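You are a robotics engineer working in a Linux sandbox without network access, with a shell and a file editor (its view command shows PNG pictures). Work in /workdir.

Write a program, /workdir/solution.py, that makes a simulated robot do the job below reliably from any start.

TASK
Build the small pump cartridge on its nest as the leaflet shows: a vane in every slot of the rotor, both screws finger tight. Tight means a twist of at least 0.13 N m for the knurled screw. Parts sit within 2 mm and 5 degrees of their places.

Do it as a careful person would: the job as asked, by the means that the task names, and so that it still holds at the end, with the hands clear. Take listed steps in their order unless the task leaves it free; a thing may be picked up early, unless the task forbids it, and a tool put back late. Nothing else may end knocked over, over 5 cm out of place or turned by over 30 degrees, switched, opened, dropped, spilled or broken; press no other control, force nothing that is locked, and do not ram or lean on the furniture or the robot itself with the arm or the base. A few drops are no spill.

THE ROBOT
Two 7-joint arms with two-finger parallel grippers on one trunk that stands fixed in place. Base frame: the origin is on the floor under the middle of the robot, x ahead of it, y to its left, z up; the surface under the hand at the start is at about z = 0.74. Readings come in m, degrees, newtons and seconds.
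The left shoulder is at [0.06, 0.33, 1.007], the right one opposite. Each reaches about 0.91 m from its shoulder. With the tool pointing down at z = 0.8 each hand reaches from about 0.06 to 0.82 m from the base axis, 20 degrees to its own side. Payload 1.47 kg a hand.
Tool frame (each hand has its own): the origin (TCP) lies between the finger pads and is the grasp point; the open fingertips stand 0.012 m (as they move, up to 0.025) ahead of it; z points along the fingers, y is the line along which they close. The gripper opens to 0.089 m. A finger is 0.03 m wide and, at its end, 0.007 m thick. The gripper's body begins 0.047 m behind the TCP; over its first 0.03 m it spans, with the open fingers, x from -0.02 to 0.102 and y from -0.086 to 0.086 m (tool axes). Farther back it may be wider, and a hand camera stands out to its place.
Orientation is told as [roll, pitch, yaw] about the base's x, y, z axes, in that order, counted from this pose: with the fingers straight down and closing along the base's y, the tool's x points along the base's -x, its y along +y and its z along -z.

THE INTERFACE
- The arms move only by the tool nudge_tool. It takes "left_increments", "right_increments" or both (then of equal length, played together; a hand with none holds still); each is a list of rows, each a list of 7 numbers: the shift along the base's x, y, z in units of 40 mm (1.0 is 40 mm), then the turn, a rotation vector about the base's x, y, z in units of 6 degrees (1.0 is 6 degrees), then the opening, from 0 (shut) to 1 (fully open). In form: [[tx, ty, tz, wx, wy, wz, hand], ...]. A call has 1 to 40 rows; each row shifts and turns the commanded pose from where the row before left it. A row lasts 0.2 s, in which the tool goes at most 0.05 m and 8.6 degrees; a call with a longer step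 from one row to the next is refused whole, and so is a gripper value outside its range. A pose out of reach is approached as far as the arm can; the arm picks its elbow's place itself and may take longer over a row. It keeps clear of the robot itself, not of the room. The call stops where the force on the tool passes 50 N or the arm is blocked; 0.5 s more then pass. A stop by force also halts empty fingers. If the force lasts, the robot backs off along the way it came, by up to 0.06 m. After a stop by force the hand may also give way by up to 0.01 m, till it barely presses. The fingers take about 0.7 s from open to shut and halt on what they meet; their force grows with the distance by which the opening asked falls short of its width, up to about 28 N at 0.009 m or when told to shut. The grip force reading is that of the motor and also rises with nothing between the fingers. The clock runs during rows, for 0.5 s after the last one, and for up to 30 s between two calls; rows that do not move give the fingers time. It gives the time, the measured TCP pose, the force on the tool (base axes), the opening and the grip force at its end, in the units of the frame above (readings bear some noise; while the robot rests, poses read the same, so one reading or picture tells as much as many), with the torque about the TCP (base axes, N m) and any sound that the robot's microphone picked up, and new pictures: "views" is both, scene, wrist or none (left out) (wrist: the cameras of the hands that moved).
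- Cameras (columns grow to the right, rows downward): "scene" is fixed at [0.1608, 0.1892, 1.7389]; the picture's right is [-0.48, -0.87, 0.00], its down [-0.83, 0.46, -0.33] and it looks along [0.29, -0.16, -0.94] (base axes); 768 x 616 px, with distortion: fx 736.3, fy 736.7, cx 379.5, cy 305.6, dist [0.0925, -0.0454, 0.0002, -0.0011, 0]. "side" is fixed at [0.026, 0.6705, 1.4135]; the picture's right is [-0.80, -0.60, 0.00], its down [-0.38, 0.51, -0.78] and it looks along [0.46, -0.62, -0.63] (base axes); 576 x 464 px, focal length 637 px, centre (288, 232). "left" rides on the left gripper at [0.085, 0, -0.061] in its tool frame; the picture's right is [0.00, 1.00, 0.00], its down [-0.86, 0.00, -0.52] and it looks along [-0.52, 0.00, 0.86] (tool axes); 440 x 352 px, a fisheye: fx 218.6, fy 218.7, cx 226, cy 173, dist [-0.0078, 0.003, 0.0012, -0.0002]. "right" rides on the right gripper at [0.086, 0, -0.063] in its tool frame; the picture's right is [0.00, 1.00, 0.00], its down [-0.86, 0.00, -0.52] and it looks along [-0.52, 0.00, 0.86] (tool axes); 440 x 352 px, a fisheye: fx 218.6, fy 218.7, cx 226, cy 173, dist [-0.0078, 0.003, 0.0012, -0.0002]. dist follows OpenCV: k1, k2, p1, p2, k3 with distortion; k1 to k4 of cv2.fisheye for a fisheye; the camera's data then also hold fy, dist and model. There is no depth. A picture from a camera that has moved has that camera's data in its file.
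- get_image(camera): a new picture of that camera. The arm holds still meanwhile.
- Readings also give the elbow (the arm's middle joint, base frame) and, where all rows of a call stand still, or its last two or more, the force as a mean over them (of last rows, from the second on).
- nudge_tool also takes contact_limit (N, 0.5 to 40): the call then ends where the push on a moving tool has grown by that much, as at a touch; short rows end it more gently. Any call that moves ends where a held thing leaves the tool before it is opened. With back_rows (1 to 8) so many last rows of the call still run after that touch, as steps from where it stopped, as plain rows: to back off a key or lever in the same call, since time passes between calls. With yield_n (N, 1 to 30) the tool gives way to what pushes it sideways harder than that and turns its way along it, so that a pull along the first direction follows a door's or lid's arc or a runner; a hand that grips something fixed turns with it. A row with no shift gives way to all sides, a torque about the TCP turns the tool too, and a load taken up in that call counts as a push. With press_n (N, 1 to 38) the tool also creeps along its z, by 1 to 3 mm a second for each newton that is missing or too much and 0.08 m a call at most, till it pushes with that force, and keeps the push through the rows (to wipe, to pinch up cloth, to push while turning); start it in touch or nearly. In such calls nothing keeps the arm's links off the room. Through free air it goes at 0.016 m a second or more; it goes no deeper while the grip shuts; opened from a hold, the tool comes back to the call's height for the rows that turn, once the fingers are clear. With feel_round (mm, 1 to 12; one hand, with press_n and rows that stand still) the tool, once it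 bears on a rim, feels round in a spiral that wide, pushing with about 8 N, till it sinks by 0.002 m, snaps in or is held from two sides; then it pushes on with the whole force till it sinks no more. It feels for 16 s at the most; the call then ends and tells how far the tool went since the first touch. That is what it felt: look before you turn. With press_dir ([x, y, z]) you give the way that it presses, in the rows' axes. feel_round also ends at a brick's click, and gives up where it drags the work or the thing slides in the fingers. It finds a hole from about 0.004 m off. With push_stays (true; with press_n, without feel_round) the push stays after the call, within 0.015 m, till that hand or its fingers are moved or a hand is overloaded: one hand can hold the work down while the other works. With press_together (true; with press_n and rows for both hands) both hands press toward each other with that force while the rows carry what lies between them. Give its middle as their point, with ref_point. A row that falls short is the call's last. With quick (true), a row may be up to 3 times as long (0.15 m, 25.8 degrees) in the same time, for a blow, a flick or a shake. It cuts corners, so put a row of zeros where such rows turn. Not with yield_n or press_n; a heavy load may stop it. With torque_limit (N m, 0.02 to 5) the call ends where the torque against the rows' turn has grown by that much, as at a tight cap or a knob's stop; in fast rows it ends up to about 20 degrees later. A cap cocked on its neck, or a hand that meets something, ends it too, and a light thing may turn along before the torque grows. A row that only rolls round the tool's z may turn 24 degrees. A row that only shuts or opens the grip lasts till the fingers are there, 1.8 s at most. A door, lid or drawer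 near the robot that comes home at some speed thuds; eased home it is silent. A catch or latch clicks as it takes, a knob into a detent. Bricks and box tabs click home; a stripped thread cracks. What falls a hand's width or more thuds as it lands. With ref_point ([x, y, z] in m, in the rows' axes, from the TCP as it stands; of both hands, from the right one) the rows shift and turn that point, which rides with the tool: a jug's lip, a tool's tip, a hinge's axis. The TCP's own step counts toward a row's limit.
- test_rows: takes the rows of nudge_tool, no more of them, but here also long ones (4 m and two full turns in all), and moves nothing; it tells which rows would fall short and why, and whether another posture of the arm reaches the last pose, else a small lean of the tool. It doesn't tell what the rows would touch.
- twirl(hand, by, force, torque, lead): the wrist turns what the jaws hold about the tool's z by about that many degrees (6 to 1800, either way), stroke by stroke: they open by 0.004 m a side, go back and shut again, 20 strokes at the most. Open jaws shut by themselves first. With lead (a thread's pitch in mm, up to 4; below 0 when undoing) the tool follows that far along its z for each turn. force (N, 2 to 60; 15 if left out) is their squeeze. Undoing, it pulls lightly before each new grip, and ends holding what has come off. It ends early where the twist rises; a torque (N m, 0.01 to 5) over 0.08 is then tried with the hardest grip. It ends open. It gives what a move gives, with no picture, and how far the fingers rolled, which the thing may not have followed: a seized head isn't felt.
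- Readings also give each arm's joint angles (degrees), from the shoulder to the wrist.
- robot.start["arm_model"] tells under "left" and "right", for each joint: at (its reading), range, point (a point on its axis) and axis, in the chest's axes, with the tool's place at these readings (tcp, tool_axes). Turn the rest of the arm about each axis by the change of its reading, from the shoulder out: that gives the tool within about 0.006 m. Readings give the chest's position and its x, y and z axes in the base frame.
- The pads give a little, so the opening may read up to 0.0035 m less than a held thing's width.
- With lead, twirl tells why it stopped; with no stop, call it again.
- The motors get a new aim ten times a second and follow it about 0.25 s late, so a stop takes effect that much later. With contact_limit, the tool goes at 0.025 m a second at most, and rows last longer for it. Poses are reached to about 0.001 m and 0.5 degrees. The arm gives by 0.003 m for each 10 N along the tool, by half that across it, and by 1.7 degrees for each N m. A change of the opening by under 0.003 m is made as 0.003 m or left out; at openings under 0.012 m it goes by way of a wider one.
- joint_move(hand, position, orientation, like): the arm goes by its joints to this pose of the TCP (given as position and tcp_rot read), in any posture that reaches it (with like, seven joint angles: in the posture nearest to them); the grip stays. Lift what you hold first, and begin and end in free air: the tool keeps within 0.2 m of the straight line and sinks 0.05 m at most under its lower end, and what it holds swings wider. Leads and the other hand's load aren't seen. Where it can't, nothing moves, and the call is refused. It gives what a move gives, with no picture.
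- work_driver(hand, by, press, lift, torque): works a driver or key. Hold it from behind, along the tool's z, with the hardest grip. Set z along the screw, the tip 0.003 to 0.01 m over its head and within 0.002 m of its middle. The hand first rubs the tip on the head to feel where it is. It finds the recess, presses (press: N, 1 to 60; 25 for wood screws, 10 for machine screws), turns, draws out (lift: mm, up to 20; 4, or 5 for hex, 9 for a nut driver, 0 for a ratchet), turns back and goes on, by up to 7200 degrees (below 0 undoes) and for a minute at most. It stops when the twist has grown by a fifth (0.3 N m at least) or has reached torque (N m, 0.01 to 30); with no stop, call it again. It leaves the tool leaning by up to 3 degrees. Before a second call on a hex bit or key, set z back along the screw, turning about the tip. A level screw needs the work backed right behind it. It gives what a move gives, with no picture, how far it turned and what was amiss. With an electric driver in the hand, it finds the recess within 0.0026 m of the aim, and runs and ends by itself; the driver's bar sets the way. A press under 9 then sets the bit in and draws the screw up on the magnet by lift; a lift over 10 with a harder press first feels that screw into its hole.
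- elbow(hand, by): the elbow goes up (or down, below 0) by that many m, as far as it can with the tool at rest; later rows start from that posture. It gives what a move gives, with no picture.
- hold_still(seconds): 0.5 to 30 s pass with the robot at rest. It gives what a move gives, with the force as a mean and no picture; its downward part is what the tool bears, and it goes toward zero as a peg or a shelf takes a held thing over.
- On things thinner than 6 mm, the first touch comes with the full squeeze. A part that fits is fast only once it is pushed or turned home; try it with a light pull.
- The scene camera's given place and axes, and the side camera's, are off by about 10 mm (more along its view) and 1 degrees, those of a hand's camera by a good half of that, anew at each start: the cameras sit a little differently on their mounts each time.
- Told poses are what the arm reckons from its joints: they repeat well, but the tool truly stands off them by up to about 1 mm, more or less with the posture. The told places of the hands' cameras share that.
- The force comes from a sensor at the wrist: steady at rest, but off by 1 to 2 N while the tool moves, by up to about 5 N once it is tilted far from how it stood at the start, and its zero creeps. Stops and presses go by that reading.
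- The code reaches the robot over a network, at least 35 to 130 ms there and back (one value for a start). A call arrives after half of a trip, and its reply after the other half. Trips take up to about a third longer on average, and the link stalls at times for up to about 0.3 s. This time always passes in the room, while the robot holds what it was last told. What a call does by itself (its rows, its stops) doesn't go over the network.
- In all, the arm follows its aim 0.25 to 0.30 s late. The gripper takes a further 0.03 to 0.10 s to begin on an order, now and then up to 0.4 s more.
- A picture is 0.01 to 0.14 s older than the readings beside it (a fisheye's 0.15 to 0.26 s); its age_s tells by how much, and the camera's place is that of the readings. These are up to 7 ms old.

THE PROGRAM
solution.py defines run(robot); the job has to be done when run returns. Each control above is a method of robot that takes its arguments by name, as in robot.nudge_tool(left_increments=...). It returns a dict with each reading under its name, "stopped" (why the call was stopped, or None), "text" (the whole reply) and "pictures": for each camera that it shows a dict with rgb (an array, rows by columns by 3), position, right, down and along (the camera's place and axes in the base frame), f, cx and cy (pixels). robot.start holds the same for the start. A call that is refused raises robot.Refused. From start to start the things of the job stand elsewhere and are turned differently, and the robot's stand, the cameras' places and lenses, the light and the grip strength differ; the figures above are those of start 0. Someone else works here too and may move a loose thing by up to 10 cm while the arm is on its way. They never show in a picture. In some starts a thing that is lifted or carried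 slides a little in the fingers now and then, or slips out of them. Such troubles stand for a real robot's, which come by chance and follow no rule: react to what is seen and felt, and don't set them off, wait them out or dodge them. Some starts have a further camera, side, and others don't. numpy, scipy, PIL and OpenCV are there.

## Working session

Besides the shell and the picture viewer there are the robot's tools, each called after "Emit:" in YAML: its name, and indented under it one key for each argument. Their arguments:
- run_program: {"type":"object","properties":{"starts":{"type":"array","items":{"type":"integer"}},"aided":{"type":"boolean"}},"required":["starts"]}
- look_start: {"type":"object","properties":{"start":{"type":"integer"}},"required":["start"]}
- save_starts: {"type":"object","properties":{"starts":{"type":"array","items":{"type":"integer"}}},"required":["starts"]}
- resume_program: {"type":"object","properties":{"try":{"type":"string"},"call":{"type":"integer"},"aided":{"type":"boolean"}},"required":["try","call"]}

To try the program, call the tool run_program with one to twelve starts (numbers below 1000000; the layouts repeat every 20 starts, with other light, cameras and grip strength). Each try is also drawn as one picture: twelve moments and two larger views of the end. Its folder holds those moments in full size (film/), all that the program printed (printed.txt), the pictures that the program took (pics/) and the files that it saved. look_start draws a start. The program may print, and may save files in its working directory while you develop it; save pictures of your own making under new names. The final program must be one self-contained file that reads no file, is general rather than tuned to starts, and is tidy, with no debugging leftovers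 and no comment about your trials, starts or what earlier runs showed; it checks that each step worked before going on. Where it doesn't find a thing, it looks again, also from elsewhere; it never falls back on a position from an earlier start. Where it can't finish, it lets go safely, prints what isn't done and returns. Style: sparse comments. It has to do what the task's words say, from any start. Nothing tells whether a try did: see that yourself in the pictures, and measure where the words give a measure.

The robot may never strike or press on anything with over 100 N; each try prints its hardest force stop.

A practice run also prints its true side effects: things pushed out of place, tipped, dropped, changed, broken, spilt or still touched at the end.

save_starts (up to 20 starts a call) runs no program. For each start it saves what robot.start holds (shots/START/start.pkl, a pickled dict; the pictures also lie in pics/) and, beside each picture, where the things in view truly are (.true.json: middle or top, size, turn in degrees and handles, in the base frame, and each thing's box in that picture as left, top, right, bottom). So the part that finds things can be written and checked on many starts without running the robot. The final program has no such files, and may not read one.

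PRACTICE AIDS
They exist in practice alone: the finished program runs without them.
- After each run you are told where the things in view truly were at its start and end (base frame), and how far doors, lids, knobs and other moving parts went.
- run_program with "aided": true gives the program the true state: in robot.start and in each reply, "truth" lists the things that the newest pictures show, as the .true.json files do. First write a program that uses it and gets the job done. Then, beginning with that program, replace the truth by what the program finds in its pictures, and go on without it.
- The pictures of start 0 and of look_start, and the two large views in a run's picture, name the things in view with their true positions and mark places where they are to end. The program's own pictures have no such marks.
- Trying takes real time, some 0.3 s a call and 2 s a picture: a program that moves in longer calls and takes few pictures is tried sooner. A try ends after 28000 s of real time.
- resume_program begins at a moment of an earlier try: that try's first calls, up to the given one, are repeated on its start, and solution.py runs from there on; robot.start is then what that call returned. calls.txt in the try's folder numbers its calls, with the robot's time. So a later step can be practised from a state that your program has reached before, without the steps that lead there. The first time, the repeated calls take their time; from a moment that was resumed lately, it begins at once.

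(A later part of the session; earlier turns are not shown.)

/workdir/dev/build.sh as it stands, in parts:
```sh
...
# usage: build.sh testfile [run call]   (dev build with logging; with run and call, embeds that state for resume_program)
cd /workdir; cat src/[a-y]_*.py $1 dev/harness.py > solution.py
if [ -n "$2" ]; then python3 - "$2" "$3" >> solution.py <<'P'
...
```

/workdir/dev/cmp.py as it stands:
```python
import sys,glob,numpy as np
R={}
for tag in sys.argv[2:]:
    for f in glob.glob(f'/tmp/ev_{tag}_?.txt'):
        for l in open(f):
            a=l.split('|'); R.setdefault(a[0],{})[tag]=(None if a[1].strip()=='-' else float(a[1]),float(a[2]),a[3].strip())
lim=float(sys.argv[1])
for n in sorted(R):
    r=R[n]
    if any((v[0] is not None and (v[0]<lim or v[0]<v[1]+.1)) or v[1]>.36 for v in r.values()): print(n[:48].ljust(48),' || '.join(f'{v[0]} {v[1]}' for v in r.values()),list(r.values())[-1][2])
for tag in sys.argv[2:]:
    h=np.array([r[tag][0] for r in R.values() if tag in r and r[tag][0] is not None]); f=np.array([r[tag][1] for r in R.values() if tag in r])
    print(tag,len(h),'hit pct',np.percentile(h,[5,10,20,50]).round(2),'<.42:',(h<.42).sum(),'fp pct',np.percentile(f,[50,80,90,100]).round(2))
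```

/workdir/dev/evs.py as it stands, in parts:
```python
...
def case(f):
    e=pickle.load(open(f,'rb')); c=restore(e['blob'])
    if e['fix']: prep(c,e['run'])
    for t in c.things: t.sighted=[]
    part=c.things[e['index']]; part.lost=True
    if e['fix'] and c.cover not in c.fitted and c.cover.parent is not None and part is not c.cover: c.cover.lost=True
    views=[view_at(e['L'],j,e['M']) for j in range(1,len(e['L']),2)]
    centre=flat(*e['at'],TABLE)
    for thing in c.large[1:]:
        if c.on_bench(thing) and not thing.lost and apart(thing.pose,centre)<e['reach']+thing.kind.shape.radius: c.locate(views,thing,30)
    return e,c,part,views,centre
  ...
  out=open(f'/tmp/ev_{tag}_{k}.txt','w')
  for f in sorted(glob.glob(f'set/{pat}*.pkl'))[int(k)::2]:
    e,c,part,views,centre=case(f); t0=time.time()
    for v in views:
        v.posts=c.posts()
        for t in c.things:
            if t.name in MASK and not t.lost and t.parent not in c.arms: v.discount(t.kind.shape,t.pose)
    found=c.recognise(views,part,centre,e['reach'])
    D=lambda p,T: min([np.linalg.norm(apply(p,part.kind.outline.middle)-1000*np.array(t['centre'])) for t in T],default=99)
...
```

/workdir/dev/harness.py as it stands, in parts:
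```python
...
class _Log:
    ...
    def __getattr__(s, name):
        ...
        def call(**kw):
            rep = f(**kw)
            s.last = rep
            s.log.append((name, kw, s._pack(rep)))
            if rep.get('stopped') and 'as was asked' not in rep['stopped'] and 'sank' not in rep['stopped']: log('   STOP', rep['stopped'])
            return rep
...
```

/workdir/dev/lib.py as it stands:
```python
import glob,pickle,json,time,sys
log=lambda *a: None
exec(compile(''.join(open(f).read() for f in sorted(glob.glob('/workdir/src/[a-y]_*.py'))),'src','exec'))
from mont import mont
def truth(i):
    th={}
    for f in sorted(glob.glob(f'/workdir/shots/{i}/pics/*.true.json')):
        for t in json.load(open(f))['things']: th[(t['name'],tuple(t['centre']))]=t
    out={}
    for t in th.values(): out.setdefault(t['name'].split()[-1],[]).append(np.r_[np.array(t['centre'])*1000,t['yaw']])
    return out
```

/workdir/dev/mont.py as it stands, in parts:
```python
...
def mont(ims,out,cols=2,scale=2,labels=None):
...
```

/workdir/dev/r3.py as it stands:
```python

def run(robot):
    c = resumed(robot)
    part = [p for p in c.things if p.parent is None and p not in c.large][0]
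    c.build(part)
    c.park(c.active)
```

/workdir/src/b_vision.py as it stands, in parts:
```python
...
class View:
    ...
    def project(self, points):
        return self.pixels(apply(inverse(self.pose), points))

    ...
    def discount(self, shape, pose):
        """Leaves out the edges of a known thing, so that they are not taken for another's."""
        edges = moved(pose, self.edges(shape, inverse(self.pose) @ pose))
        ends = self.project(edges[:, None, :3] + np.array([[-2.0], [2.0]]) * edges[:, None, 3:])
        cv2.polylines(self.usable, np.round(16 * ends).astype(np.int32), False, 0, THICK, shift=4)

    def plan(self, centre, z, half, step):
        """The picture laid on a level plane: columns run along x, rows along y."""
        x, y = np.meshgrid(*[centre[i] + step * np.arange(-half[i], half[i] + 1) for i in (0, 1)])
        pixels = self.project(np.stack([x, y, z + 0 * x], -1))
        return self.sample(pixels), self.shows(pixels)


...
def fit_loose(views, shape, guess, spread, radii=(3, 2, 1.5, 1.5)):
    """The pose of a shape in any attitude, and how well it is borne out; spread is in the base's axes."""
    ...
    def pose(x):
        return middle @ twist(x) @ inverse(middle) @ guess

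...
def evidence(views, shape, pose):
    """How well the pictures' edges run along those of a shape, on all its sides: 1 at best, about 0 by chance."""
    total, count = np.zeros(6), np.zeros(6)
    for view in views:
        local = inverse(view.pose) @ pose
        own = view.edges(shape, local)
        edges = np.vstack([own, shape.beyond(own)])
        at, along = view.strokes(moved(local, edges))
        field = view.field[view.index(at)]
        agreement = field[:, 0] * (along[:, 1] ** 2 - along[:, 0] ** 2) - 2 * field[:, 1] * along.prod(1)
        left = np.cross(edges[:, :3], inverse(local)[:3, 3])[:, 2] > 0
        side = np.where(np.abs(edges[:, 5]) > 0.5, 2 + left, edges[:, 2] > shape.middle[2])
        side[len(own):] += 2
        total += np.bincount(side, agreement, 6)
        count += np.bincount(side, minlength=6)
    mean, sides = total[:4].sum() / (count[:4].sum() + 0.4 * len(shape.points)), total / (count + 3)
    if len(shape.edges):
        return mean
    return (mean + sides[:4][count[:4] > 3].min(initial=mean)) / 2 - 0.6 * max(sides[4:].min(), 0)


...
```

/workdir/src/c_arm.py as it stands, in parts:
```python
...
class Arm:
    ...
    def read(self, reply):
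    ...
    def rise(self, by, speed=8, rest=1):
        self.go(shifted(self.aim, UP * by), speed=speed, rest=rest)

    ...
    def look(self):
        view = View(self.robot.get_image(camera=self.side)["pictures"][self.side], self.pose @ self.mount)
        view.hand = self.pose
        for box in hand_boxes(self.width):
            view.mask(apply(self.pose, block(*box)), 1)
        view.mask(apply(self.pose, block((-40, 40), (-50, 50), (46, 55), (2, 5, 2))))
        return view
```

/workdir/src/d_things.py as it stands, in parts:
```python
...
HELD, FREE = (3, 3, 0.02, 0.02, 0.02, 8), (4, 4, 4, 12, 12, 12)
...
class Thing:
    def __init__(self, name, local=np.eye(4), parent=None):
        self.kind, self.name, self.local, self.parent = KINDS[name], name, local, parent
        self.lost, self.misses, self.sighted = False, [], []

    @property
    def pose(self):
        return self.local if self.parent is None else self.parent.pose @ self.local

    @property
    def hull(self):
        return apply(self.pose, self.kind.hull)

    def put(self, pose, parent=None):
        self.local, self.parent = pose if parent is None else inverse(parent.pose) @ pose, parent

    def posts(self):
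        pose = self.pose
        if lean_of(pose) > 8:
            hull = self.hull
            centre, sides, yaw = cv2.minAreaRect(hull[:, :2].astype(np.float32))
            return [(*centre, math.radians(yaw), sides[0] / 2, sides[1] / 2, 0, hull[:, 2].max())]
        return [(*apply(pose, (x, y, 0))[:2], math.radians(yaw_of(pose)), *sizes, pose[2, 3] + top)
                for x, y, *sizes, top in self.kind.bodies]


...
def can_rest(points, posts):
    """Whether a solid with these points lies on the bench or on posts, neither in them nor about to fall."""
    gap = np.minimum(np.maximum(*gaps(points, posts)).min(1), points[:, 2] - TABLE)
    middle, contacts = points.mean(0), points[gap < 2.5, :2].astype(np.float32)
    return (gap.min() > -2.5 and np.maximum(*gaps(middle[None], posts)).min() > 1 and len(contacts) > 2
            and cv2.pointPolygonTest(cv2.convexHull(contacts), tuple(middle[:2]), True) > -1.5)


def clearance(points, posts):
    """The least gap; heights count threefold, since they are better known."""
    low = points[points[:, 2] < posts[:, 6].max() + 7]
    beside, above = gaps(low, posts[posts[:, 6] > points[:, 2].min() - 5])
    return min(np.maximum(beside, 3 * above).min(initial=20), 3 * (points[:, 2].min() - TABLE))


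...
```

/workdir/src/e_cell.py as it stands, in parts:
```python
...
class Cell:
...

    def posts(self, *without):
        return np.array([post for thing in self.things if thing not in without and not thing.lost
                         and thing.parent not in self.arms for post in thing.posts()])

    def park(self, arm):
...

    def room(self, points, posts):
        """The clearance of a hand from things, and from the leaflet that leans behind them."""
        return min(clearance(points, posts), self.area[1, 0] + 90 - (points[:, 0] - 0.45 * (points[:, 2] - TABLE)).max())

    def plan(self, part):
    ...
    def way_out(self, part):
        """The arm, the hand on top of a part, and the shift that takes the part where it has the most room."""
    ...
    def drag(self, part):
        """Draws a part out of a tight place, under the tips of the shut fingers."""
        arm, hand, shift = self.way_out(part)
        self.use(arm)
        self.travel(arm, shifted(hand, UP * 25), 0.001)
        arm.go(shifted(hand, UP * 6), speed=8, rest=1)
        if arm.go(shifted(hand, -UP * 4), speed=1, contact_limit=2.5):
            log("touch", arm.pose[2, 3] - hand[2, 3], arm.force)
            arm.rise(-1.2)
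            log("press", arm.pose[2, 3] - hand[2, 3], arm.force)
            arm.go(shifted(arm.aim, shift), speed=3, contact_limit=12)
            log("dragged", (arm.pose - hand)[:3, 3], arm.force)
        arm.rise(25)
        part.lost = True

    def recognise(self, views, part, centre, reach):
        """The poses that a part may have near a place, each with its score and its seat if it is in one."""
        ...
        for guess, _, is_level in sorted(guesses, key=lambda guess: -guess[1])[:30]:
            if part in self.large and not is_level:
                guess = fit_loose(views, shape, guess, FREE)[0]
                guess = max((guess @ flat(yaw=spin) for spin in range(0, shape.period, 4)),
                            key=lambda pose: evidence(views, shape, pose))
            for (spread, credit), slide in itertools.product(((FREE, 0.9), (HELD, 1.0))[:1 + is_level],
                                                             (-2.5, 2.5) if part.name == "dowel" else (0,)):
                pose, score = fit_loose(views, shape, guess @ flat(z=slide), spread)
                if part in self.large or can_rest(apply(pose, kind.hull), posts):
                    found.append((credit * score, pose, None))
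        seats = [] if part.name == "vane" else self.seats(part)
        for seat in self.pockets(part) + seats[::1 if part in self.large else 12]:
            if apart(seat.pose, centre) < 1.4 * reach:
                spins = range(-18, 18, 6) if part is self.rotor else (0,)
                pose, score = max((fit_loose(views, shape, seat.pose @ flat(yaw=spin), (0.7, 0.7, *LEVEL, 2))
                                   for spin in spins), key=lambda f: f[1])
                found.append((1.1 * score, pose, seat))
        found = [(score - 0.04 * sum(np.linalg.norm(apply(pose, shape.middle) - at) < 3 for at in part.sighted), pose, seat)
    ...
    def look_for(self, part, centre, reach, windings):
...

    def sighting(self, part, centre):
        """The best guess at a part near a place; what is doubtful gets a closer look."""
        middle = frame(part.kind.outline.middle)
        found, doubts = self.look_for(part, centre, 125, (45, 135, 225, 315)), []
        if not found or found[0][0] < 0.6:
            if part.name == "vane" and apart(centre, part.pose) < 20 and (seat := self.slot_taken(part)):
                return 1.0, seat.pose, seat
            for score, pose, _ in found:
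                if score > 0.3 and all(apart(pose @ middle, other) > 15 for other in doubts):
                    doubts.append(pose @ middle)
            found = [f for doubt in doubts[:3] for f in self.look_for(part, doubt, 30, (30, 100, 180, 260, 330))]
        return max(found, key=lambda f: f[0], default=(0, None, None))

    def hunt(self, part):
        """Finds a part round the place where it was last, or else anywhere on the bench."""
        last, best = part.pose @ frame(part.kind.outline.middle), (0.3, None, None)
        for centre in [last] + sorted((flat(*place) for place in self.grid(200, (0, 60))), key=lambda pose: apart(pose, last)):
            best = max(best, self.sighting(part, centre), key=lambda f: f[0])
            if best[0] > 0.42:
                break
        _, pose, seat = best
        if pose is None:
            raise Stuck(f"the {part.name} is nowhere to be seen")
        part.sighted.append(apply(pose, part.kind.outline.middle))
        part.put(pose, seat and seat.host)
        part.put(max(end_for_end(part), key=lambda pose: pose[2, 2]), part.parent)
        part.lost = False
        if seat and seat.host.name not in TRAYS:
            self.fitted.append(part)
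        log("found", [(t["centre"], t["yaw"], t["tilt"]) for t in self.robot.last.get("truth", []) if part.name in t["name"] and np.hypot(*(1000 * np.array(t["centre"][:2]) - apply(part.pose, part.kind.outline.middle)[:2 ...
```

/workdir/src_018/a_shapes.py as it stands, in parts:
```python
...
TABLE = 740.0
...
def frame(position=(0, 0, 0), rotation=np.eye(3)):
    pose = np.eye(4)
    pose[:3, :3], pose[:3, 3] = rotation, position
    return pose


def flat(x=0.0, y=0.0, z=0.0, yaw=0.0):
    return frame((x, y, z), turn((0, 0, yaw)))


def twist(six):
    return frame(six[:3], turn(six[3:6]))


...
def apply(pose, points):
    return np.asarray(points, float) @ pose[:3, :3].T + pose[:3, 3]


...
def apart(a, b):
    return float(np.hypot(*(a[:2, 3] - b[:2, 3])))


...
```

```bash
cd /workdir/dev; wc -l /tmp/ev_*; python3 cmp.py .45 A
```

```text
   61 /tmp/ev_A_0.txt
   61 /tmp/ev_A_1.txt
   28 /tmp/ev_B_0.txt
   22 /tmp/ev_B_1.txt
  172 total
vane_014_17_194 [(69, 94)]                       0.39 0.29 [575. 113.  69.] 16s
vane_014_17_210 [(66, 90)]                       0.36 0.29 [576. 113.  69.] 16s
vane_014_17_290 [(12, 0)]                        0.52 0.37 [475. -69.  25.] 13s
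vane_014_18_173 [(69, 90)]                       0.44 0.4 [518. 114.  28.] 21s
vane_014_18_306 [(4, 92)]                        0.57 0.4 [517. 112.  28.] 17s
vane_014_19_224 [(2, 90)]                        0.32 0.18 [ 493. -111.   17.] 17s
vane_014_19_272 []                               None 0.65 [ 453. -248.   17.] 12s
vane_014_19_288 [(66, 85)]                       0.38 0.31 [521.  55.  66.] 14s
vane_014_21_295 [(76, 0)]                        0.0 0.27 [520.   7.  66.] 15s
vane_014_22_184 [(20, 11)]                       0.28 0.25 [624. 116.  69.] 17s
vane_014_22_264 [(66, 90)]                       0.36 0.0 [525. -53.  17.] 14s
vane_014_22_280 [(13, 90)]                       0.44 0.0 [525. -54.  17.] 16s
vane_014_23_159 [(2, 90)]                        0.78 0.46 [614. 134.  14.] 16s
vane_014_23_175 [(12, 0)]                        0.79 0.58 [438. -56.  25.] 15s
vane_014_23_191 [(12, 0)]                        0.78 0.44 [613. 130.  16.] 17s
vane_014_23_207 [(2, 90)]                        0.85 0.44 [639. 155.  28.] 17s
vane_014_23_223 [(10, 90)]                       0.78 0.37 [647. 148.  28.] 16s
vane_014_23_239 [(2, 90)]                        0.0 0.32 [437.  -4.  25.] 16s
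vane_014_23_255 [(5, 90)]                        0.78 0.37 [648. 150.  28.] 16s
vane_014_23_287 [(12, 0)]                        0.7 0.42 [615. 134.  14.] 14s
vane_014_24_163 [(12, 0)]                        0.63 0.55 [ 722. -108.    1.] 16s
vane_014_24_195 [(52, 0)]                        0.0 0.25 [688. -73.  87.] 16s
vane_014_25_272 [(66, 90), (70, 90)]             0.37 0.31 [711. -55.  12.] 14s
vane_014_25_304 [(-728, 0)]                      0.0 0.28 [612. -46.  16.] 15s
vane_014_25_319 []                               None 0.69 [ 558. -180.   17.] 8s
vane_018_16_312 []                               None 0.59 [482. -89.  17.] 13s
vane_018_16_342 []                               None 0.64 [482. -89.  17.] 5s
vane_018_1_201 [(2, 90)]                         0.84 0.38 [ 391. -154.   25.] 12s
vane_018_1_272 []                                None 0.7 [ 408. -262.   17.] 9s
vane_018_20_227 []                               None 0.67 [ 400. -135.   17.] 10s
vane_018_25_316 []                               None 0.74 [ 529. -136.   17.] 9s
vane_018_3_194 [(20, 0)]                         0.71 0.4 [638. 155.  28.] 16s
vane_018_3_331 [(2, 90)]                         0.68 0.41 [638. 155.  28.] 16s
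vane_018_3_347 [(2, 90)]                         0.74 0.37 [546.  83.  66.] 13s
vane_018_3_544 []                                None 0.69 [449. 292.  12.] 7s
vane_018_6_188 []                                None 0.58 [ 436. -179.   17.] 8s
vane_018_6_198 []                                None 0.61 [ 436. -179.   17.] 5s
vane_018_7_311 [(12, 0)]                         0.64 0.4 [509. -63.  15.] 11s
vane_019_18_287 [(6, 90)]                        0.47 0.37 [508.  80.  14.] 17s
vane_019_18_373 [(6, 90)]                        0.38 0.4 [515. 111.  28.] 14s
vane_019_18_383 []                               None 0.39 [509.  83.  14.] 6s
vane_019_18_405 []                               None 0.37 [514. 150.  14.] 6s
vane_019_18_413 [(6, 90)]                        0.39 0.48 [535.  -2.  66.] 12s
A 93 hit pct [0.3  0.38 0.49 0.64] <.42: 13 fp pct [0.31 0.38 0.48 0.74]
```

```bash
cd /workdir/dev && cat > show.py <<'P'
import sys; names=sys.argv[1:]; sys.argv=['x','t','p','0']
from evs import *
ims=[];lab=[]
for n in names:
    e,c,part,views,centre=case(f'set/{n}.pkl')
    T=1000*np.array(e['new'][0]['centre']); print(n,e['new'],np.abs(T[:2]-e['at']).round())
    for v in views[:4]:
        ims.append(np.clip(cv2.getRectSubPix(v.rgb,(80,80),tuple(map(float,v.project(T))))[...,::-1]*1.3,0,255).astype(np.uint8)); lab.append(n[5:])
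mont(ims,'/workdir/v/w2.png',8,2.4,lab)
P
python3 show.py vane_014_19_224 vane_014_21_295 vane_014_22_184 vane_014_23_239 vane_014_24_195 vane_014_17_210 vane_014_22_280 vane_014_22_264
```

```text
vane_014_19_224 [{'name': 'small vane', 'centre': [0.534, -0.073, 0.742], 'size': [0.011, 0.004, 0.024], 'yaw': -16.0, 'tilt': 90, 'foot_top_z': [0.74, 0.744]}] [40. 28.]
vane_014_21_295 [{'name': 'small vane', 'centre': [0.484, 0.011, 0.816], 'size': [0.011, 0.004, 0.024], 'yaw': -53.0, 'tilt': 0, 'foot_top_z': [0.804, 0.828]}] [3. 7.]
vane_014_22_184 [{'name': 'small vane', 'centre': [0.585, 0.053, 0.76], 'size': [0.011, 0.004, 0.024], 'yaw': 15.0, 'tilt': 11, 'foot_top_z': [0.748, 0.772]}] [28. 30.]
vane_014_23_239 [{'name': 'small vane', 'centre': [0.541, -0.064, 0.742], 'size': [0.011, 0.004, 0.024], 'yaw': -88.0, 'tilt': 90, 'foot_top_z': [0.74, 0.744]}] [ 22. 147.]
vane_014_24_195 [{'name': 'small vane', 'centre': [0.613, 0.033, 0.792], 'size': [0.011, 0.004, 0.024], 'yaw': -53.0, 'tilt': 0, 'foot_top_z': [0.78, 0.804]}] [0. 1.]
vane_014_17_210 [{'name': 'small vane', 'centre': [0.558, 0.078, 0.806], 'size': [0.011, 0.004, 0.024], 'yaw': -56.0, 'tilt': 90, 'foot_top_z': [0.804, 0.808]}] [5. 4.]
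vane_014_22_280 [{'name': 'small vane', 'centre': [0.603, 0.042, 0.753], 'size': [0.011, 0.004, 0.024], 'yaw': 25.0, 'tilt': 90, 'foot_top_z': [0.752, 0.755]}] [10. 41.]
vane_014_22_264 [{'name': 'small vane', 'centre': [0.593, 0.094, 0.806], 'size': [0.011, 0.004, 0.024], 'yaw': -169.0, 'tilt': 90, 'foot_top_z': [0.804, 0.808]}] [20. 12.]
```

View /workdir/v/w2.png

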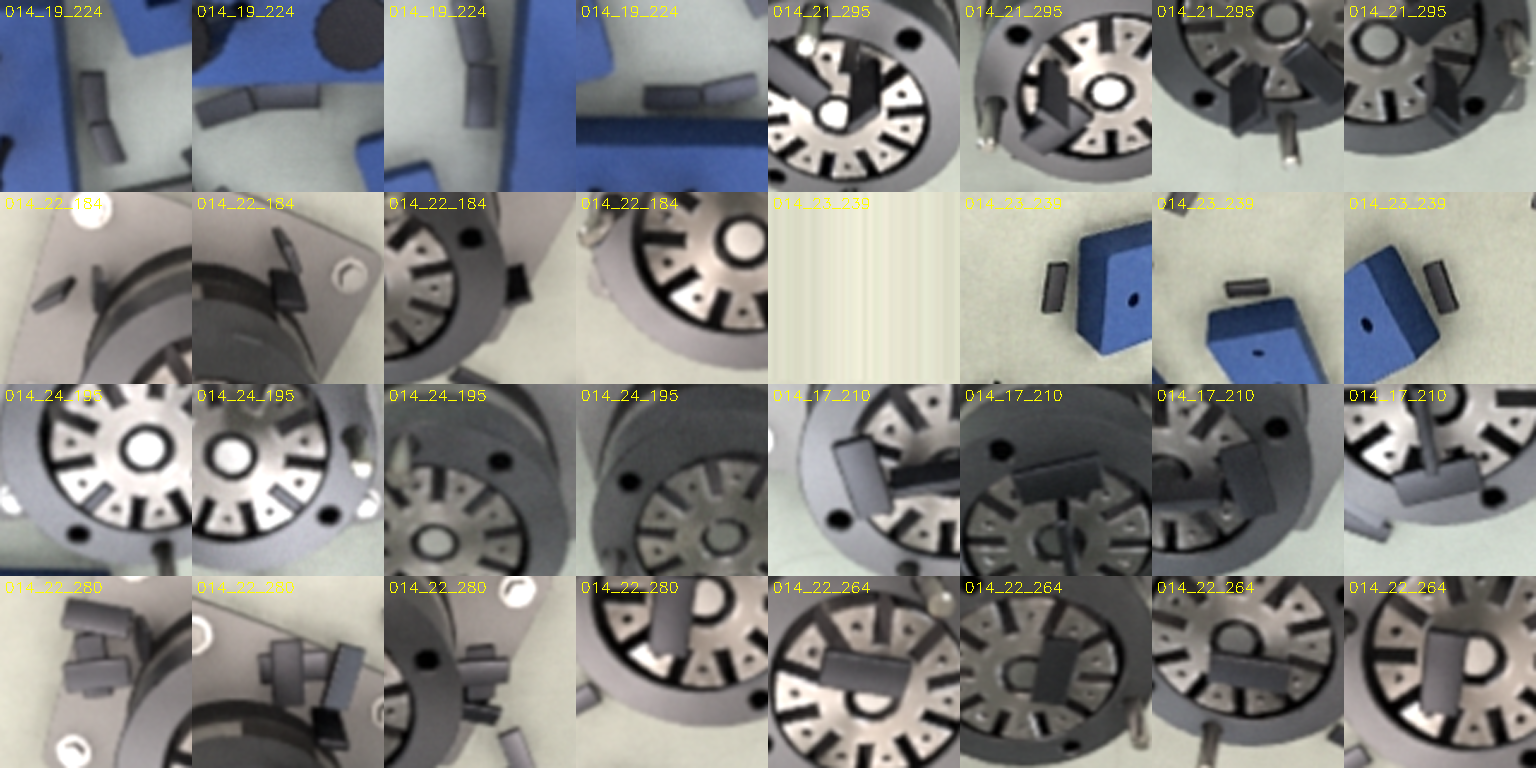

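```bash
cd /workdir/dev; sleep 420; wc -l /tmp/ev_B*; python3 cmp.py .45 A B
```

```text
  61 /tmp/ev_B_0.txt
  56 /tmp/ev_B_1.txt
 117 total
vane_014_17_194 [(69, 94)]                       0.39 0.29 || 0.45 0.28 [590. 155.  18.] 13s
vane_014_17_210 [(66, 90)]                       0.36 0.29 || 0.46 0.08 [501. -52.  17.] 12s
vane_014_17_290 [(12, 0)]                        0.52 0.37 || 0.51 0.37 [475. -69.  25.] 11s
vane_014_18_173 [(69, 90)]                       0.44 0.4 || 0.39 0.36 [ 661. -100.   77.] 20s
vane_014_18_306 [(4, 92)]                        0.57 0.4 || 0.57 0.03 [ 431. -161.   17.] 18s
vane_014_19_224 [(2, 90)]                        0.32 0.18 || 0.38 0.18 [ 493. -111.   17.] 18s
vane_014_19_272 []                               None 0.65 || None 0.65 [ 453. -248.   17.] 14s
vane_014_19_288 [(66, 85)]                       0.38 0.31 || 0.47 0.0 [ 453. -112.   17.] 17s
vane_014_21_212 [(2, 90)]                        0.69 0.31 || 0.73 0.42 [491. -28.  76.] 17s
vane_014_21_295 [(76, 0)]                        0.0 0.27 || 0.45 0.27 [487. -79.   5.] 14s
vane_014_22_184 [(20, 11)]                       0.28 0.25 || 0.0 0.2 [566. 153.  15.] 17s
vane_014_22_264 [(66, 90)]                       0.36 0.0 || 0.54 0.0 [525. -53.  17.] 14s
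vane_014_22_280 [(13, 90)]                       0.44 0.0 || 0.42 0.0 [525. -54.  17.] 15s
vane_014_23_159 [(2, 90)]                        0.78 0.46 || 0.83 0.29 [645. 150.  30.] 17s
vane_014_23_175 [(12, 0)]                        0.79 0.58 || 0.79 0.58 [438. -56.  25.] 16s
vane_014_23_191 [(12, 0)]                        0.78 0.44 || 0.78 0.31 [613. 130.  17.] 16s
vane_014_23_207 [(2, 90)]                        0.85 0.44 || 0.85 0.34 [518. 155.  25.] 19s
vane_014_23_223 [(10, 90)]                       0.78 0.37 || 0.74 0.0 [429. -29.  17.] 14s
vane_014_23_239 [(2, 90)]                        0.0 0.32 || 0.0 0.0 [430. -29.  17.] 19s
vane_014_23_255 [(5, 90)]                        0.78 0.37 || 0.78 0.17 [430. -28.  17.] 14s
vane_014_23_287 [(12, 0)]                        0.7 0.42 || 0.7 0.14 [430. -28.  17.] 12s
vane_014_24_163 [(12, 0)]                        0.63 0.55 || 0.62 0.41 [ 576. -105.   26.] 19s
vane_014_24_195 [(52, 0)]                        0.0 0.25 || 0.0 0.34 [640. 105.  16.] 16s
vane_014_25_224 [(68, 89)]                       0.45 0.3 || 0.0 0.27 [604. -54.  18.] 17s
vane_014_25_272 [(66, 90), (70, 90)]             0.37 0.31 || 0.47 0.09 [588. -83.  17.] 13s
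vane_014_25_304 [(-728, 0)]                      0.0 0.28 || 0.0 0.17 [560. -38.  17.] 13s
vane_014_25_319 []                               None 0.69 || None 0.69 [ 558. -180.   17.] 11s
vane_018_16_312 []                               None 0.59 || None 0.59 [482. -89.  17.] 12s
vane_018_16_342 []                               None 0.64 || None 0.64 [482. -89.  17.] 6s
vane_018_1_201 [(2, 90)]                         0.84 0.38 || 0.84 0.37 [ 391. -154.   25.] 16s
vane_018_1_272 []                                None 0.7 || None 0.7 [ 408. -262.   17.] 11s
vane_018_20_227 []                               None 0.67 || None 0.67 [ 400. -135.   17.] 12s
vane_018_25_316 []                               None 0.74 || None 0.74 [ 529. -136.   17.] 10s
vane_018_3_194 [(20, 0)]                         0.71 0.4 || 0.72 0.29 [516. 157.  23.] 17s
vane_018_3_331 [(2, 90)]                         0.68 0.41 || 0.69 0.3 [432. -22.  25.] 19s
vane_018_3_347 [(2, 90)]                         0.74 0.37 || 0.72 0.37 [528.  97.  75.] 12s
vane_018_3_544 []                                None 0.69 || None 0.69 [449. 292.  12.] 8s
vane_018_6_188 []                                None 0.58 || None 0.58 [ 436. -179.   17.] 9s
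vane_018_6_198 []                                None 0.61 || None 0.61 [ 436. -179.   17.] 5s
vane_018_7_311 [(12, 0)]                         0.64 0.4 || 0.65 0.36 [509. -64.  16.] 14s
vane_019_18_287 [(6, 90)]                        0.47 0.37 || 0.56 0.25 [509.  80.  14.] 17s
vane_019_18_345 [(6, 90)]                        0.57 0.33 || 0.64 0.39 [576.  -9.  76.] 17s
vane_019_18_373 [(6, 90)]                        0.38 0.4 [515. 111.  28.] 14s
vane_019_18_383 []                               None 0.39 || None 0.16 [518. 122.  31.] 6s
vane_019_18_405 []                               None 0.37 || None 0.19 [511. 122.  30.] 6s
vane_019_18_413 [(6, 90)]                        0.39 0.48 [535.  -2.  66.] 12s
A 93 hit pct [0.3  0.38 0.49 0.64] <.42: 13 fp pct [0.31 0.38 0.48 0.74]
B 90 hit pct [0.17 0.45 0.55 0.66] <.42: 7 fp pct [0.27 0.34 0.41 0.74]
```

```bash
cd /workdir/dev; sleep 60; python3 cmp.py .5 A B | grep ^vane | cut -d' ' -f1 | grep -v -e 19_272 -e 25_319 -e 16_312 -e 16_342 -e 1_272 -e 20_227 -e 25_316 -e 3_544 -e 6_188 -e 6_198 -e 25_304 -e 23_239 > hard.txt; wc -l hard.txt
python3 - <<'P'
s=open('evs.py').read()
s=s.replace("for f in sorted(glob.glob(f'set/{pat}*.pkl'))[int(k)::2]:","for f in (sorted(glob.glob(f'set/{pat}*.pkl')) if pat!='hard' else [f'set/{n.strip()}.pkl' for n in open('hard.txt')])[int(k)::2]:")
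s=s.replace("""        v.posts=c.posts()
        for t in c.things:
            if t.name in MASK and not t.lost and t.parent not in c.arms: v.discount(t.kind.shape,t.pose)
""","""        for t in c.things:
            if (MASK=='all' or t.name in MASK) and not t.lost and t.parent not in c.arms: v.posts=c.posts(t); v.discount(t.kind.outline,t.pose)
""")
open('evs.py','w').write(s)
P
export OMP_NUM_THREADS=1 OPENBLAS_NUM_THREADS=1; (for k in 0 1; do (python3 evs.py C hard $k "MASK='all'") & done; wait); python3 cmp.py .5 A B C | grep -v '^vane[^|]*||[^|]*$'
```

```text
37 hard.txt
vane_014_17_194 [(69, 94)]                       0.39 0.29 || 0.45 0.28 || 0.45 0.08 [501. -52.  17.] 16s
vane_014_17_210 [(66, 90)]                       0.36 0.29 || 0.46 0.08 || 0.45 0.08 [501. -52.  17.] 15s
vane_014_17_290 [(12, 0)]                        0.52 0.37 || 0.51 0.37 || 0.51 0.37 [475. -69.  25.] 14s
vane_014_18_173 [(69, 90)]                       0.44 0.4 || 0.39 0.36 || 0.39 0.25 [ 660. -101.   78.] 21s
vane_014_18_306 [(4, 92)]                        0.57 0.4 || 0.57 0.03 || 0.57 0.03 [ 431. -161.   17.] 19s
vane_014_19_224 [(2, 90)]                        0.32 0.18 || 0.38 0.18 || 0.38 0.27 [462. -14.  14.] 20s
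vane_014_19_288 [(66, 85)]                       0.38 0.31 || 0.47 0.0 || 0.47 0.0 [ 453. -112.   17.] 18s
vane_014_21_212 [(2, 90)]                        0.69 0.31 || 0.73 0.42 || 0.73 0.42 [491. -28.  76.] 19s
vane_014_21_295 [(76, 0)]                        0.0 0.27 || 0.45 0.27 || 0.45 0.0 None 16s
vane_014_22_184 [(20, 11)]                       0.28 0.25 || 0.0 0.2 || 0.0 0.0 [525. -53.  17.] 17s
vane_014_22_232 [(2, 90), (4, 80)]               0.49 0.33 || 0.49 0.33 || 0.49 0.33 [568.  11.  12.] 16s
vane_014_22_264 [(66, 90)]                       0.36 0.0 || 0.54 0.0 || 0.54 0.0 [525. -53.  17.] 16s
vane_014_22_280 [(13, 90)]                       0.44 0.0 || 0.42 0.0 || 0.42 0.0 [525. -54.  17.] 16s
vane_014_23_159 [(2, 90)]                        0.78 0.46 || 0.83 0.29 || 0.83 0.32 [613. 135.  17.] 17s
vane_014_23_175 [(12, 0)]                        0.79 0.58 || 0.79 0.58 || 0.79 0.3 [645. 147.  28.] 15s
vane_014_23_191 [(12, 0)]                        0.78 0.44 || 0.78 0.31 || 0.78 0.31 [613. 130.  17.] 18s
vane_014_23_207 [(2, 90)]                        0.85 0.44 || 0.85 0.34 || 0.85 0.34 [518. 155.  25.] 19s
vane_014_23_223 [(10, 90)]                       0.78 0.37 || 0.74 0.0 || 0.74 0.0 [429. -29.  17.] 19s
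vane_014_23_255 [(5, 90)]                        0.78 0.37 || 0.78 0.17 || 0.78 0.17 [430. -28.  17.] 19s
vane_014_23_287 [(12, 0)]                        0.7 0.42 || 0.7 0.14 || 0.7 0.14 [430. -28.  17.] 18s
vane_014_24_163 [(12, 0)]                        0.63 0.55 || 0.62 0.41 || 0.62 0.34 [564. 106.  16.] 19s
vane_014_24_195 [(52, 0)]                        0.0 0.25 || 0.0 0.34 || 0.0 0.34 [640. 105.  16.] 20s
vane_014_24_274 [(69, 87)]                       0.45 0.26 || 0.51 0.0 || 0.51 0.0 [ 612. -123.   17.] 18s
vane_014_25_208 [(66, 90)]                       0.49 0.28 || 0.56 0.29 || 0.54 0.29 [615. 106.  17.] 14s
vane_014_25_224 [(68, 89)]                       0.45 0.3 || 0.0 0.27 || 0.0 0.23 [687.  -3.  15.] 14s
vane_014_25_272 [(66, 90), (70, 90)]             0.37 0.31 || 0.47 0.09 || 0.47 0.25 [691.  -8.  16.] 14s
vane_018_1_201 [(2, 90)]                         0.84 0.38 || 0.84 0.37 || 0.84 0.35 [ 384. -186.   25.] 13s
vane_018_3_194 [(20, 0)]                         0.71 0.4 || 0.72 0.29 || 0.72 0.29 [516. 157.  23.] 16s
vane_018_3_331 [(2, 90)]                         0.68 0.41 || 0.69 0.3 || 0.69 0.05 [435. -62.  17.] 16s
vane_018_3_347 [(2, 90)]                         0.74 0.37 || 0.72 0.37 || 0.72 0.33 [505.  41.  14.] 14s
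vane_018_7_311 [(12, 0)]                         0.64 0.4 || 0.65 0.36 || 0.65 0.36 [509. -64.  16.] 12s
vane_019_18_287 [(6, 90)]                        0.47 0.37 || 0.56 0.25 || 0.56 0.27 [511.  55.  25.] 16s
vane_019_18_345 [(6, 90)]                        0.57 0.33 || 0.64 0.39 || 0.64 0.32 [526. -16.  76.] 17s
vane_019_18_373 [(6, 90)]                        0.38 0.4 || 0.54 0.32 || 0.54 0.32 [506. -58.  15.] 15s
vane_019_18_383 []                               None 0.39 || None 0.16 || None 0.16 [518. 122.  31.] 5s
vane_019_18_405 []                               None 0.37 || None 0.19 || None 0.19 [511. 122.  30.] 6s
vane_019_18_413 [(6, 90)]                        0.39 0.48 || 0.0 0.4 || 0.0 0.34 [506. -60.  15.] 12s
A 93 hit pct [0.3  0.38 0.49 0.64] <.42: 13 fp pct [0.31 0.38 0.48 0.74]
B 93 hit pct [0.   0.45 0.54 0.66] <.42: 8 fp pct [0.27 0.34 0.41 0.74]
C 35 hit pct [0.   0.15 0.44 0.54] <.42: 6 fp pct [0.27 0.34 0.34 0.42]
```

```bash
cd /workdir/dev; python3 show.py vane_014_25_224 vane_014_18_173 vane_014_17_194 vane_014_25_272; cat > w4.py <<'P'
import sys; sys.argv=['x','t','p','0']
from evs import *
for n in ('vane_014_25_224','vane_014_18_173','vane_014_22_184','vane_014_21_212'):
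    e,c,part,views,centre=case(f'set/{n}.pkl'); shape=part.kind.outline
    print(n,[(t['centre'],t['tilt'],t['yaw']) for t in e['loose']], c.rotor.pose[:2,3], [d.pose[:2,3] for d in c.dowels])
    for v in views:
        for t in c.things:
            if not t.lost and t.parent not in c.arms: v.posts=c.posts(t); v.discount(t.kind.outline,t.pose)
        v.posts=c.posts()
    T=1000*np.array(e['new'][0]['centre'])
    G=[frame(T)@flat(yaw=y)@twist((0,0,0,l,0,0))@flat(yaw=s)@flat(z=-12) for y in range(0,360,6) for l in {e['new'][0]['tilt'],180-e['new'][0]['tilt']} for s in range(0,180,15)]
    g=max(G,key=lambda g:evidence(views,shape,g)); p,s=fit_loose(views,shape,g,FREE)
    print('  best',evidence(views,shape,g),s,apply(p,shape.middle),p[2,:3],can_rest(apply(p,part.kind.hull),c.posts()), apply(p,part.kind.hull)[:,2].min())
    for s,p,_ in c.recognise(views,part,flat(*T[:2],TABLE),30)[:3]: print('   ',round(s,2),apply(p,shape.middle),p[2,:3])
P
python3 w4.py
```

```text
vane_014_25_224 [{'name': 'small vane', 'centre': [0.631, 0.06, 0.808], 'size': [0.011, 0.004, 0.024], 'yaw': -45.0, 'tilt': 89, 'foot_top_z': [0.804, 0.812]}] [7. 6.]
vane_014_18_173 [{'name': 'small vane', 'centre': [0.562, -0.011, 0.809], 'size': [0.011, 0.004, 0.024], 'yaw': -154.0, 'tilt': 90, 'foot_top_z': [0.804, 0.815]}] [25. 28.]
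vane_014_17_194 [{'name': 'small vane', 'centre': [0.549, 0.094, 0.809], 'size': [0.011, 0.004, 0.024], 'yaw': 94.0, 'tilt': 94, 'foot_top_z': [0.803, 0.816]}] [13. 11.]
vane_014_25_272 [{'name': 'small vane', 'centre': [0.642, 0.08, 0.806], 'size': [0.011, 0.004, 0.024], 'yaw': -120.0, 'tilt': 90, 'foot_top_z': [0.804, 0.808]}, {'name': 'small vane', 'centre': [0.634, 0.076, 0.81], 'size': [0.011, 0.004, 0.024], 'yaw': -65.0, 'tilt': 90, 'foot_top_z': [0.804, 0.815]}] [ 5. 15.]
vane_014_25_224 [([0.631, 0.06, 0.808], 89, -45.0), ([0.629, 0.045, 0.806], 91, -43.0), ([0.641, 0.032, 0.806], 90, 98.0)] [650.04  48.88] [array([613.97,  46.15]), array([685.16,  48.93])]
  best 0.3793114609503714 0.5141321456587998 [630.67  59.69 808.85] [ 0.75 -0.66 -0.05] True 803.1255045276
    0.58 [640.41  30.8  805.85] [0. 1. 0.]
    0.53 [628.21  43.99 805.85] [0. 1. 0.]
    0.5 [640.37  30.78 805.9 ] [0.11 0.99 0.01]
vane_014_18_173 [([0.562, -0.011, 0.809], 90, -154.0)] [550.4    0.55] [array([585.02,  -1.23]), array([514.75,  -0.44])]
  best 0.44459160530382963 0.5306857728531222 [562.6  -11.96 808.53] [ 1.   -0.09 -0.03] True 802.757898114843
    0.49 [562.47 -11.81 808.51] [1.   0.08 0.02]
    0.46 [562.4  -10.94 809.35] [ 1.  0. -0.]
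    0.26 [566.46  -6.81 809.35] [1. 0. 0.]
vane_014_22_184 [([0.521, 0.027, 0.742], 90, 168.0), ([0.585, 0.053, 0.76], 11, 15.0), ([0.591, 0.04, 0.76], 0, -45.0)] [600.44 100.12] [array([564.8 ,  99.05]), array([635.83, 100.63])]
  best 0.2983981708370271 0.4728254772719253 [585.06  54.08 759.82] [ 0.05 -0.13 -0.99] True 747.57193588278
    0.66 [591.    40.9  759.78] [ 0. -0.  1.]
    0.65 [591.03  40.91 759.78] [ 0. -0.  1.]
    0.58 [591.01  40.93 759.97] [ 0.01 -0.01  1.  ]
vane_014_21_212 [([0.47, -0.05, 0.753], 109, -28.0), ([0.482, -0.011, 0.806], 90, -51.0), ([0.443, -0.058, 0.742], 90, 175.0)] [499.91   0.53] [array([534.97,  -0.06]), array([464.26,  -0.44])]
  best 0.5760176366695758 0.7166665746247265 [443.16 -58.73 742.3 ] [ 0.24 -0.97 -0.04] True 738.7525886092819
    0.73 [443.27 -58.72 741.85] [-0.  1. -0.]
    0.73 [443.25 -58.72 741.85] [-0.  1. -0.]
    0.73 [443.26 -58.73 741.85] [-0.  1. -0.]
```

View /workdir/v/w2.png

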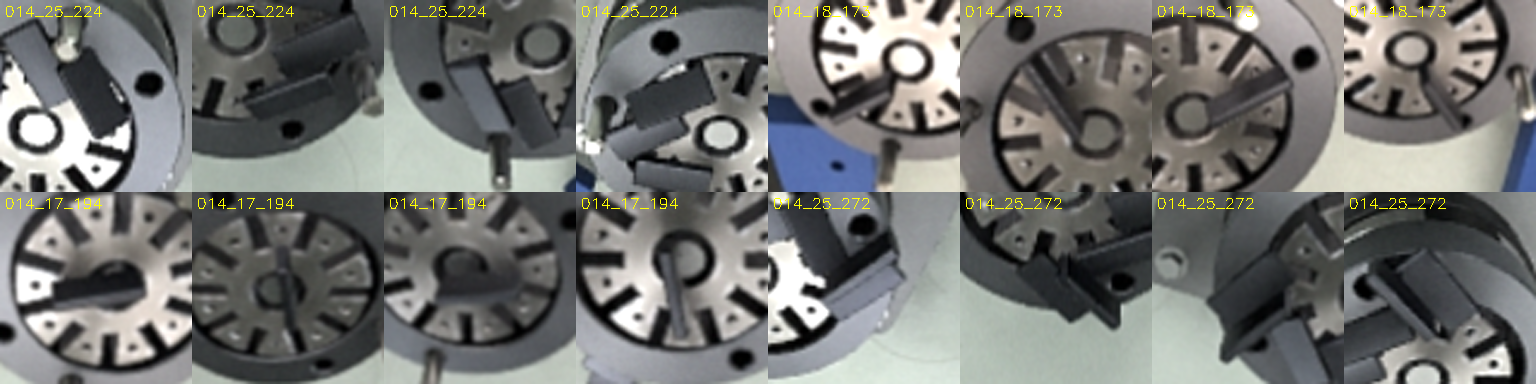

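```bash
cd /workdir/dev; export OMP_NUM_THREADS=1 OPENBLAS_NUM_THREADS=1; (for k in 0 1; do (python3 evs.py D '[cdrs]' $k; python3 evs.py E '[cdrs]' $k "MASK='all'") & done; wait); python3 cmp.py .6 D E
```

```text
Still running in the background as job /tmp/bash_jobs.1000/c409d7b07343 (pid 7915).
```

```bash
cd /workdir && python3 - <<'P'
def sub(path, old, new):
    s = open(path).read()
    assert s.count(old) == 1, (path, old, s.count(old))
    open(path, 'w').write(s.replace(old, new))
E, D, V = 'src/e_cell.py', 'src/d_things.py', 'src/b_vision.py'
sub(E, '''    def posts(self, *without):
        return np.array([post for thing in self.things if thing not in without and not thing.lost
                         and thing.parent not in self.arms for post in thing.posts()])
''', '''    def placed(self):
        return [thing for thing in self.things if not thing.lost and thing.parent not in self.arms]

    def posts(self, *without):
        return np.array([post for thing in self.placed() if thing not in without for post in thing.posts()])
''')
sub(E, "            arm.rise(-1.2)\n", "            arm.rise(-1.6)\n")
sub(E, '''    def sighting(self, part, centre):
        """The best guess at a part near a place; what is doubtful gets a closer look."""
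        middle = frame(part.kind.outline.middle)
        found, doubts = self.look_for(part, centre, 125, (45, 135, 225, 315)), []
''', '''    def sighting(self, part, centre, doubts):
        """The best guess at a part near a place; what is doubtful gets a closer look, once."""
        middle = frame(part.kind.outline.middle)
        found, earlier = self.look_for(part, centre, 125, (45, 135, 225, 315)), len(doubts)
''')
sub(E, '''                if score > 0.3 and all(apart(pose @ middle, other) > 15 for other in doubts):
                    doubts.append(pose @ middle)
            found = [f for doubt in doubts[:3] for f in self.look_for(part, doubt, 30, (30, 100, 180, 260, 330))]
''', '''                if score > 0.3 and len(doubts) < earlier + 3 and all(apart(pose @ middle, other) > 15 for other in doubts):
                    doubts.append(pose @ middle)
            found = [f for doubt in doubts[earlier:] for f in self.look_for(part, doubt, 30, (30, 100, 180, 260, 330))]
''')
sub(E, '''        last, best = part.pose @ frame(part.kind.outline.middle), (0.3, None, None)
''', '''        last, doubts = part.pose @ frame(part.kind.outline.middle), []
        best = (min(0.32 + 0.025 * len(part.sighted), 0.42), None, None)
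''')
sub(E, "self.sighting(part, centre), key", "self.sighting(part, centre, doubts), key")
sub('dev/harness.py', "            rep = f(**kw)\n", "            if len(s.log) > globals().get('MAXCALLS', 1500): raise RuntimeError('dev cap on calls')\n            rep = f(**kw)\n")
P
sed -i '1a MAXCALLS = 300' dev/r3.py; sleep 400; cd dev; python3 cmp.py .6 D E
```

```text
cover_014_16_174 [(32, 31)]                      0.63 0.39 || 0.63 0.43 [493.  57.  48.] 20s
cover_014_20_152 [(25, 20)]                      0.63 0.45 || 0.63 0.39 [514. 124.  45.] 18s
dowel_014_16_104 [(3, 90)]                       0.52 0.32 || 0.52 0.28 [646. -86.  22.] 13s
dowel_014_16_88 [(3, 90)]                        0.47 0.36 || 0.47 0.26 [ 632. -116.   26.] 13s
dowel_014_20_67 [(11, 72)]                       0.54 0.25 || 0.54 0.3 [560. -42.  24.] 13s
dowel_014_20_83 [(9, 104)]                       0.4 0.47 || 0.41 0.17 [364. -70.  16.] 11s
dowel_018_12_115 [(3, 90)]                       0.54 0.28 || 0.56 0.26 [ 505. -128.   26.] 12s
dowel_018_12_197 []                              None 0.38 || None 0.24 [ 515. -128.   23.] 12s
ring_014_16_154 [(39, 47)]                       0.51 0.3 || 0.52 0.29 [412.  22.  43.] 25s
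ring_014_20_135 [(35, 38)]                       0.63 0.44 || 0.64 0.36 [367. -34.  37.] 24s
rotor_018_25_150 [(12, 0)]                       0.82 0.55 || 0.82 0.55 [815.  95.  26.] 11s
screw_014_16_120 []                              None 0.74 || None 0.68 [557.  75.  47.] 13s
screw_014_16_136 []                              None 0.72 || None 0.65 [557.  75.  46.] 15s
screw_014_17_326 []                              None 0.48 || None 0.48 [550. -18.   7.] 12s
screw_014_18_322 []                              None 0.73 || None 0.73 [ 608. -157.    7.] 14s
screw_014_19_338 []                              None 0.71 || None 0.71 [ 586. -126.   23.] 11s
screw_014_21_328 []                              None 0.83 || None 0.89 [475.  24.  75.] 11s
screw_014_21_344 []                              None 0.79 || None 0.88 [474.  24.  75.] 12s
screw_014_22_316 []                              None 0.64 || None 0.68 [554. -48.   7.] 12s
screw_014_23_319 []                              None 0.38 || None 0.33 [564. -57.   7.] 12s
screw_014_24_306 []                              None 0.62 || None 0.69 [656. -43.   7.] 14s
screw_014_24_322 []                              None 0.7 || None 0.71 [657. -43.   7.] 14s
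screw_014_25_338 []                              None 0.89 || None 0.89 [ 647. -170.    7.] 14s
screw_014_25_355 []                              None 0.86 || None 0.86 [562. 123.   7.] 13s
screw_018_2_426 []                               None 0.77 || None 0.77 [589.  21.   7.] 17s
screw_018_7_505 []                               None 0.73 || None 0.78 [ 495. -302.    7.] 13s
D 11 hit pct [0.44 0.47 0.51 0.54] <.42: 1 fp pct [0.32 0.71 0.75 0.89]
E 11 hit pct [0.44 0.47 0.52 0.56] <.42: 1 fp pct [0.27 0.69 0.77 0.89]
```

```bash
cd /workdir && python3 - <<'P'
def sub(path, old, new):
    s = open(path).read()
    assert s.count(old) == 1, (path, old, s.count(old))
    open(path, 'w').write(s.replace(old, new))
E, D, V = 'src/e_cell.py', 'src/d_things.py', 'src/b_vision.py'
sub(V, "False, 0, THICK, shift=4)", "False, 0, 2, shift=4)")
sub(E, '''        for view in views:
            view.posts = posts
        stack''', '''        for view in views:
            for thing in self.placed():
                view.posts = self.posts(thing)
                view.discount(thing.kind.outline, thing.pose)
            view.posts = posts
        stack''')
sub(E, '''                if part in self.large or can_rest(apply(pose, kind.hull), posts):
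''', '''                if pose[0, 3] < self.back and (part in self.large or can_rest(apply(pose, kind.hull), posts)):
''')
sub(E, '''    def room(self, points, posts):
        """The clearance of a hand from things, and from the leaflet that leans behind them."""
        return min(clearance(points, posts), self.area[1, 0] + 90 - (points[:, 0] - 0.45 * (points[:, 2] - TABLE)).max())
''', '''    @property
    def back(self):
        """Where the free bench ends; the leaflet leans behind it."""
        return self.area[1, 0] + 90

    def room(self, points, posts):
        """The clearance of a hand from things and from the leaflet."""
        return min(clearance(points, posts), self.back - (points[:, 0] - 0.45 * (points[:, 2] - TABLE)).max())
''')
s=open('dev/evs.py').read()
s=s.replace("""    for v in views:
        for t in c.things:
            if (MASK=='all' or t.name in MASK) and not t.lost and t.parent not in c.arms: v.posts=c.posts(t); v.discount(t.kind.outline,t.pose)
""","")
open('dev/evs.py','w').write(s)
P
cd dev; cat > w5.py <<'P'
import sys; sys.argv=['x','t','p','0']
from evs import *
e,c,part,views,centre=case('set/vane_019_18_287.pkl')
s,p,_=c.recognise(views,part,centre,125)[0]; print(s,apply(p,part.kind.outline.middle),p[2,:3])
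part.put(p); part.lost=False; lib.log=print
try: c.plan(part)
except Cramped as x: print(x)
c.way_out(part)
P
python3 w5.py; cd ..; bash dev/build.sh dev/r3.py 018_start18 270
```

```text
0.5611987077058526 [496.46 -31.18 745.72] [0.85 0.52 0.05]
plan vane ('right', 47.1, 'w', 24, 'lean', 12, 12, 'room', 2.6, 12.0, 'wind', 215, 180, None, [588.0, -241.0])
way out left [-37.59  13.68   0.  ] room 5 lean 0.0 at [ 12.    0.  -24.3]
```

Emit:
resume_program:
  try: "018_start18"
  call: 270
  aided: true

```text
start 18: the program ran to its end; ended at 737 s after 88 calls; force stops 0; side effects: none; picture: runs/020_start18/film.png
truly, at the start (base frame, m): outlet plate middle [0.433, -0.031, 0.75], turned 14.0 degrees; small cam ring middle [0.657, 0.296, 0.752], turned -53.0 degrees; slotted rotor middle [0.648, 0.135, 0.752], turned -57.0 degrees; small vane middle [0.431, -0.159, 0.757], turned -9.0 degrees; small vane middle [0.426, -0.193, 0.757], turned -9.0 degrees; small vane middle [0.42, -0.227, 0.757], turned -9.0 degrees; small vane middle [0.415, -0.26, 0.757], turned -9.0 degrees; small vane middle [0.41, -0.294, 0.757], turned -9.0 degrees; small vane middle [0.471, -0.166, 0.757], turned -9.0 degrees; small vane middle [0.465, -0.199, 0.757], turned -9.0 degrees; small vane middle [0.46, -0.233, 0.757], turned -9.0 degrees; small vane middle [0.455, -0.266, 0.757], turned -9.0 degrees; small vane middle [0.449, -0.3, 0.757], turned -9.0 degrees; inlet cover middle [0.512, 0.116, 0.753], turned 85.0 degrees; short dowel middle [0.646, -0.026, 0.771], turned -80.0 degrees; short dowel middle [0.654, -0.065, 0.771], turned -80.0 degrees
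truly, at the end (base frame, m): outlet plate middle [0.55, -0.001, 0.77], turned 89.0 degrees; small cam ring middle [0.55, 0.0, 0.792], turned -90.0 degrees; slotted rotor middle [0.55, 0.0, 0.792], turned -89.0 degrees; small vane middle [0.538, -0.017, 0.792], turned 55.0 degrees; small vane middle [0.426, -0.193, 0.757], turned -9.0 degrees; small vane middle [0.42, -0.227, 0.757], turned -9.0 degrees; small vane middle [0.415, -0.26, 0.757], turned -9.0 degrees; small vane middle [0.409, -0.294, 0.757], turned -9.0 degrees; small vane middle [0.537, 0.018, 0.792], turned -54.0 degrees; small vane middle [0.563, -0.017, 0.792], turned -54.0 degrees; small vane middle [0.55, -0.021, 0.792], turned 90.0 degrees; small vane middle [0.55, 0.022, 0.792], turned 90.0 degrees; small vane middle [0.563, 0.017, 0.792], turned 55.0 degrees; inlet cover middle [0.512, 0.116, 0.753], turned 85.0 degrees; short dowel middle [0.585, 0.0, 0.798], turned -91.0 degrees; short dowel middle [0.514, 0.0, 0.797], turned -90.0 degrees
 real 170 cpu 42
```

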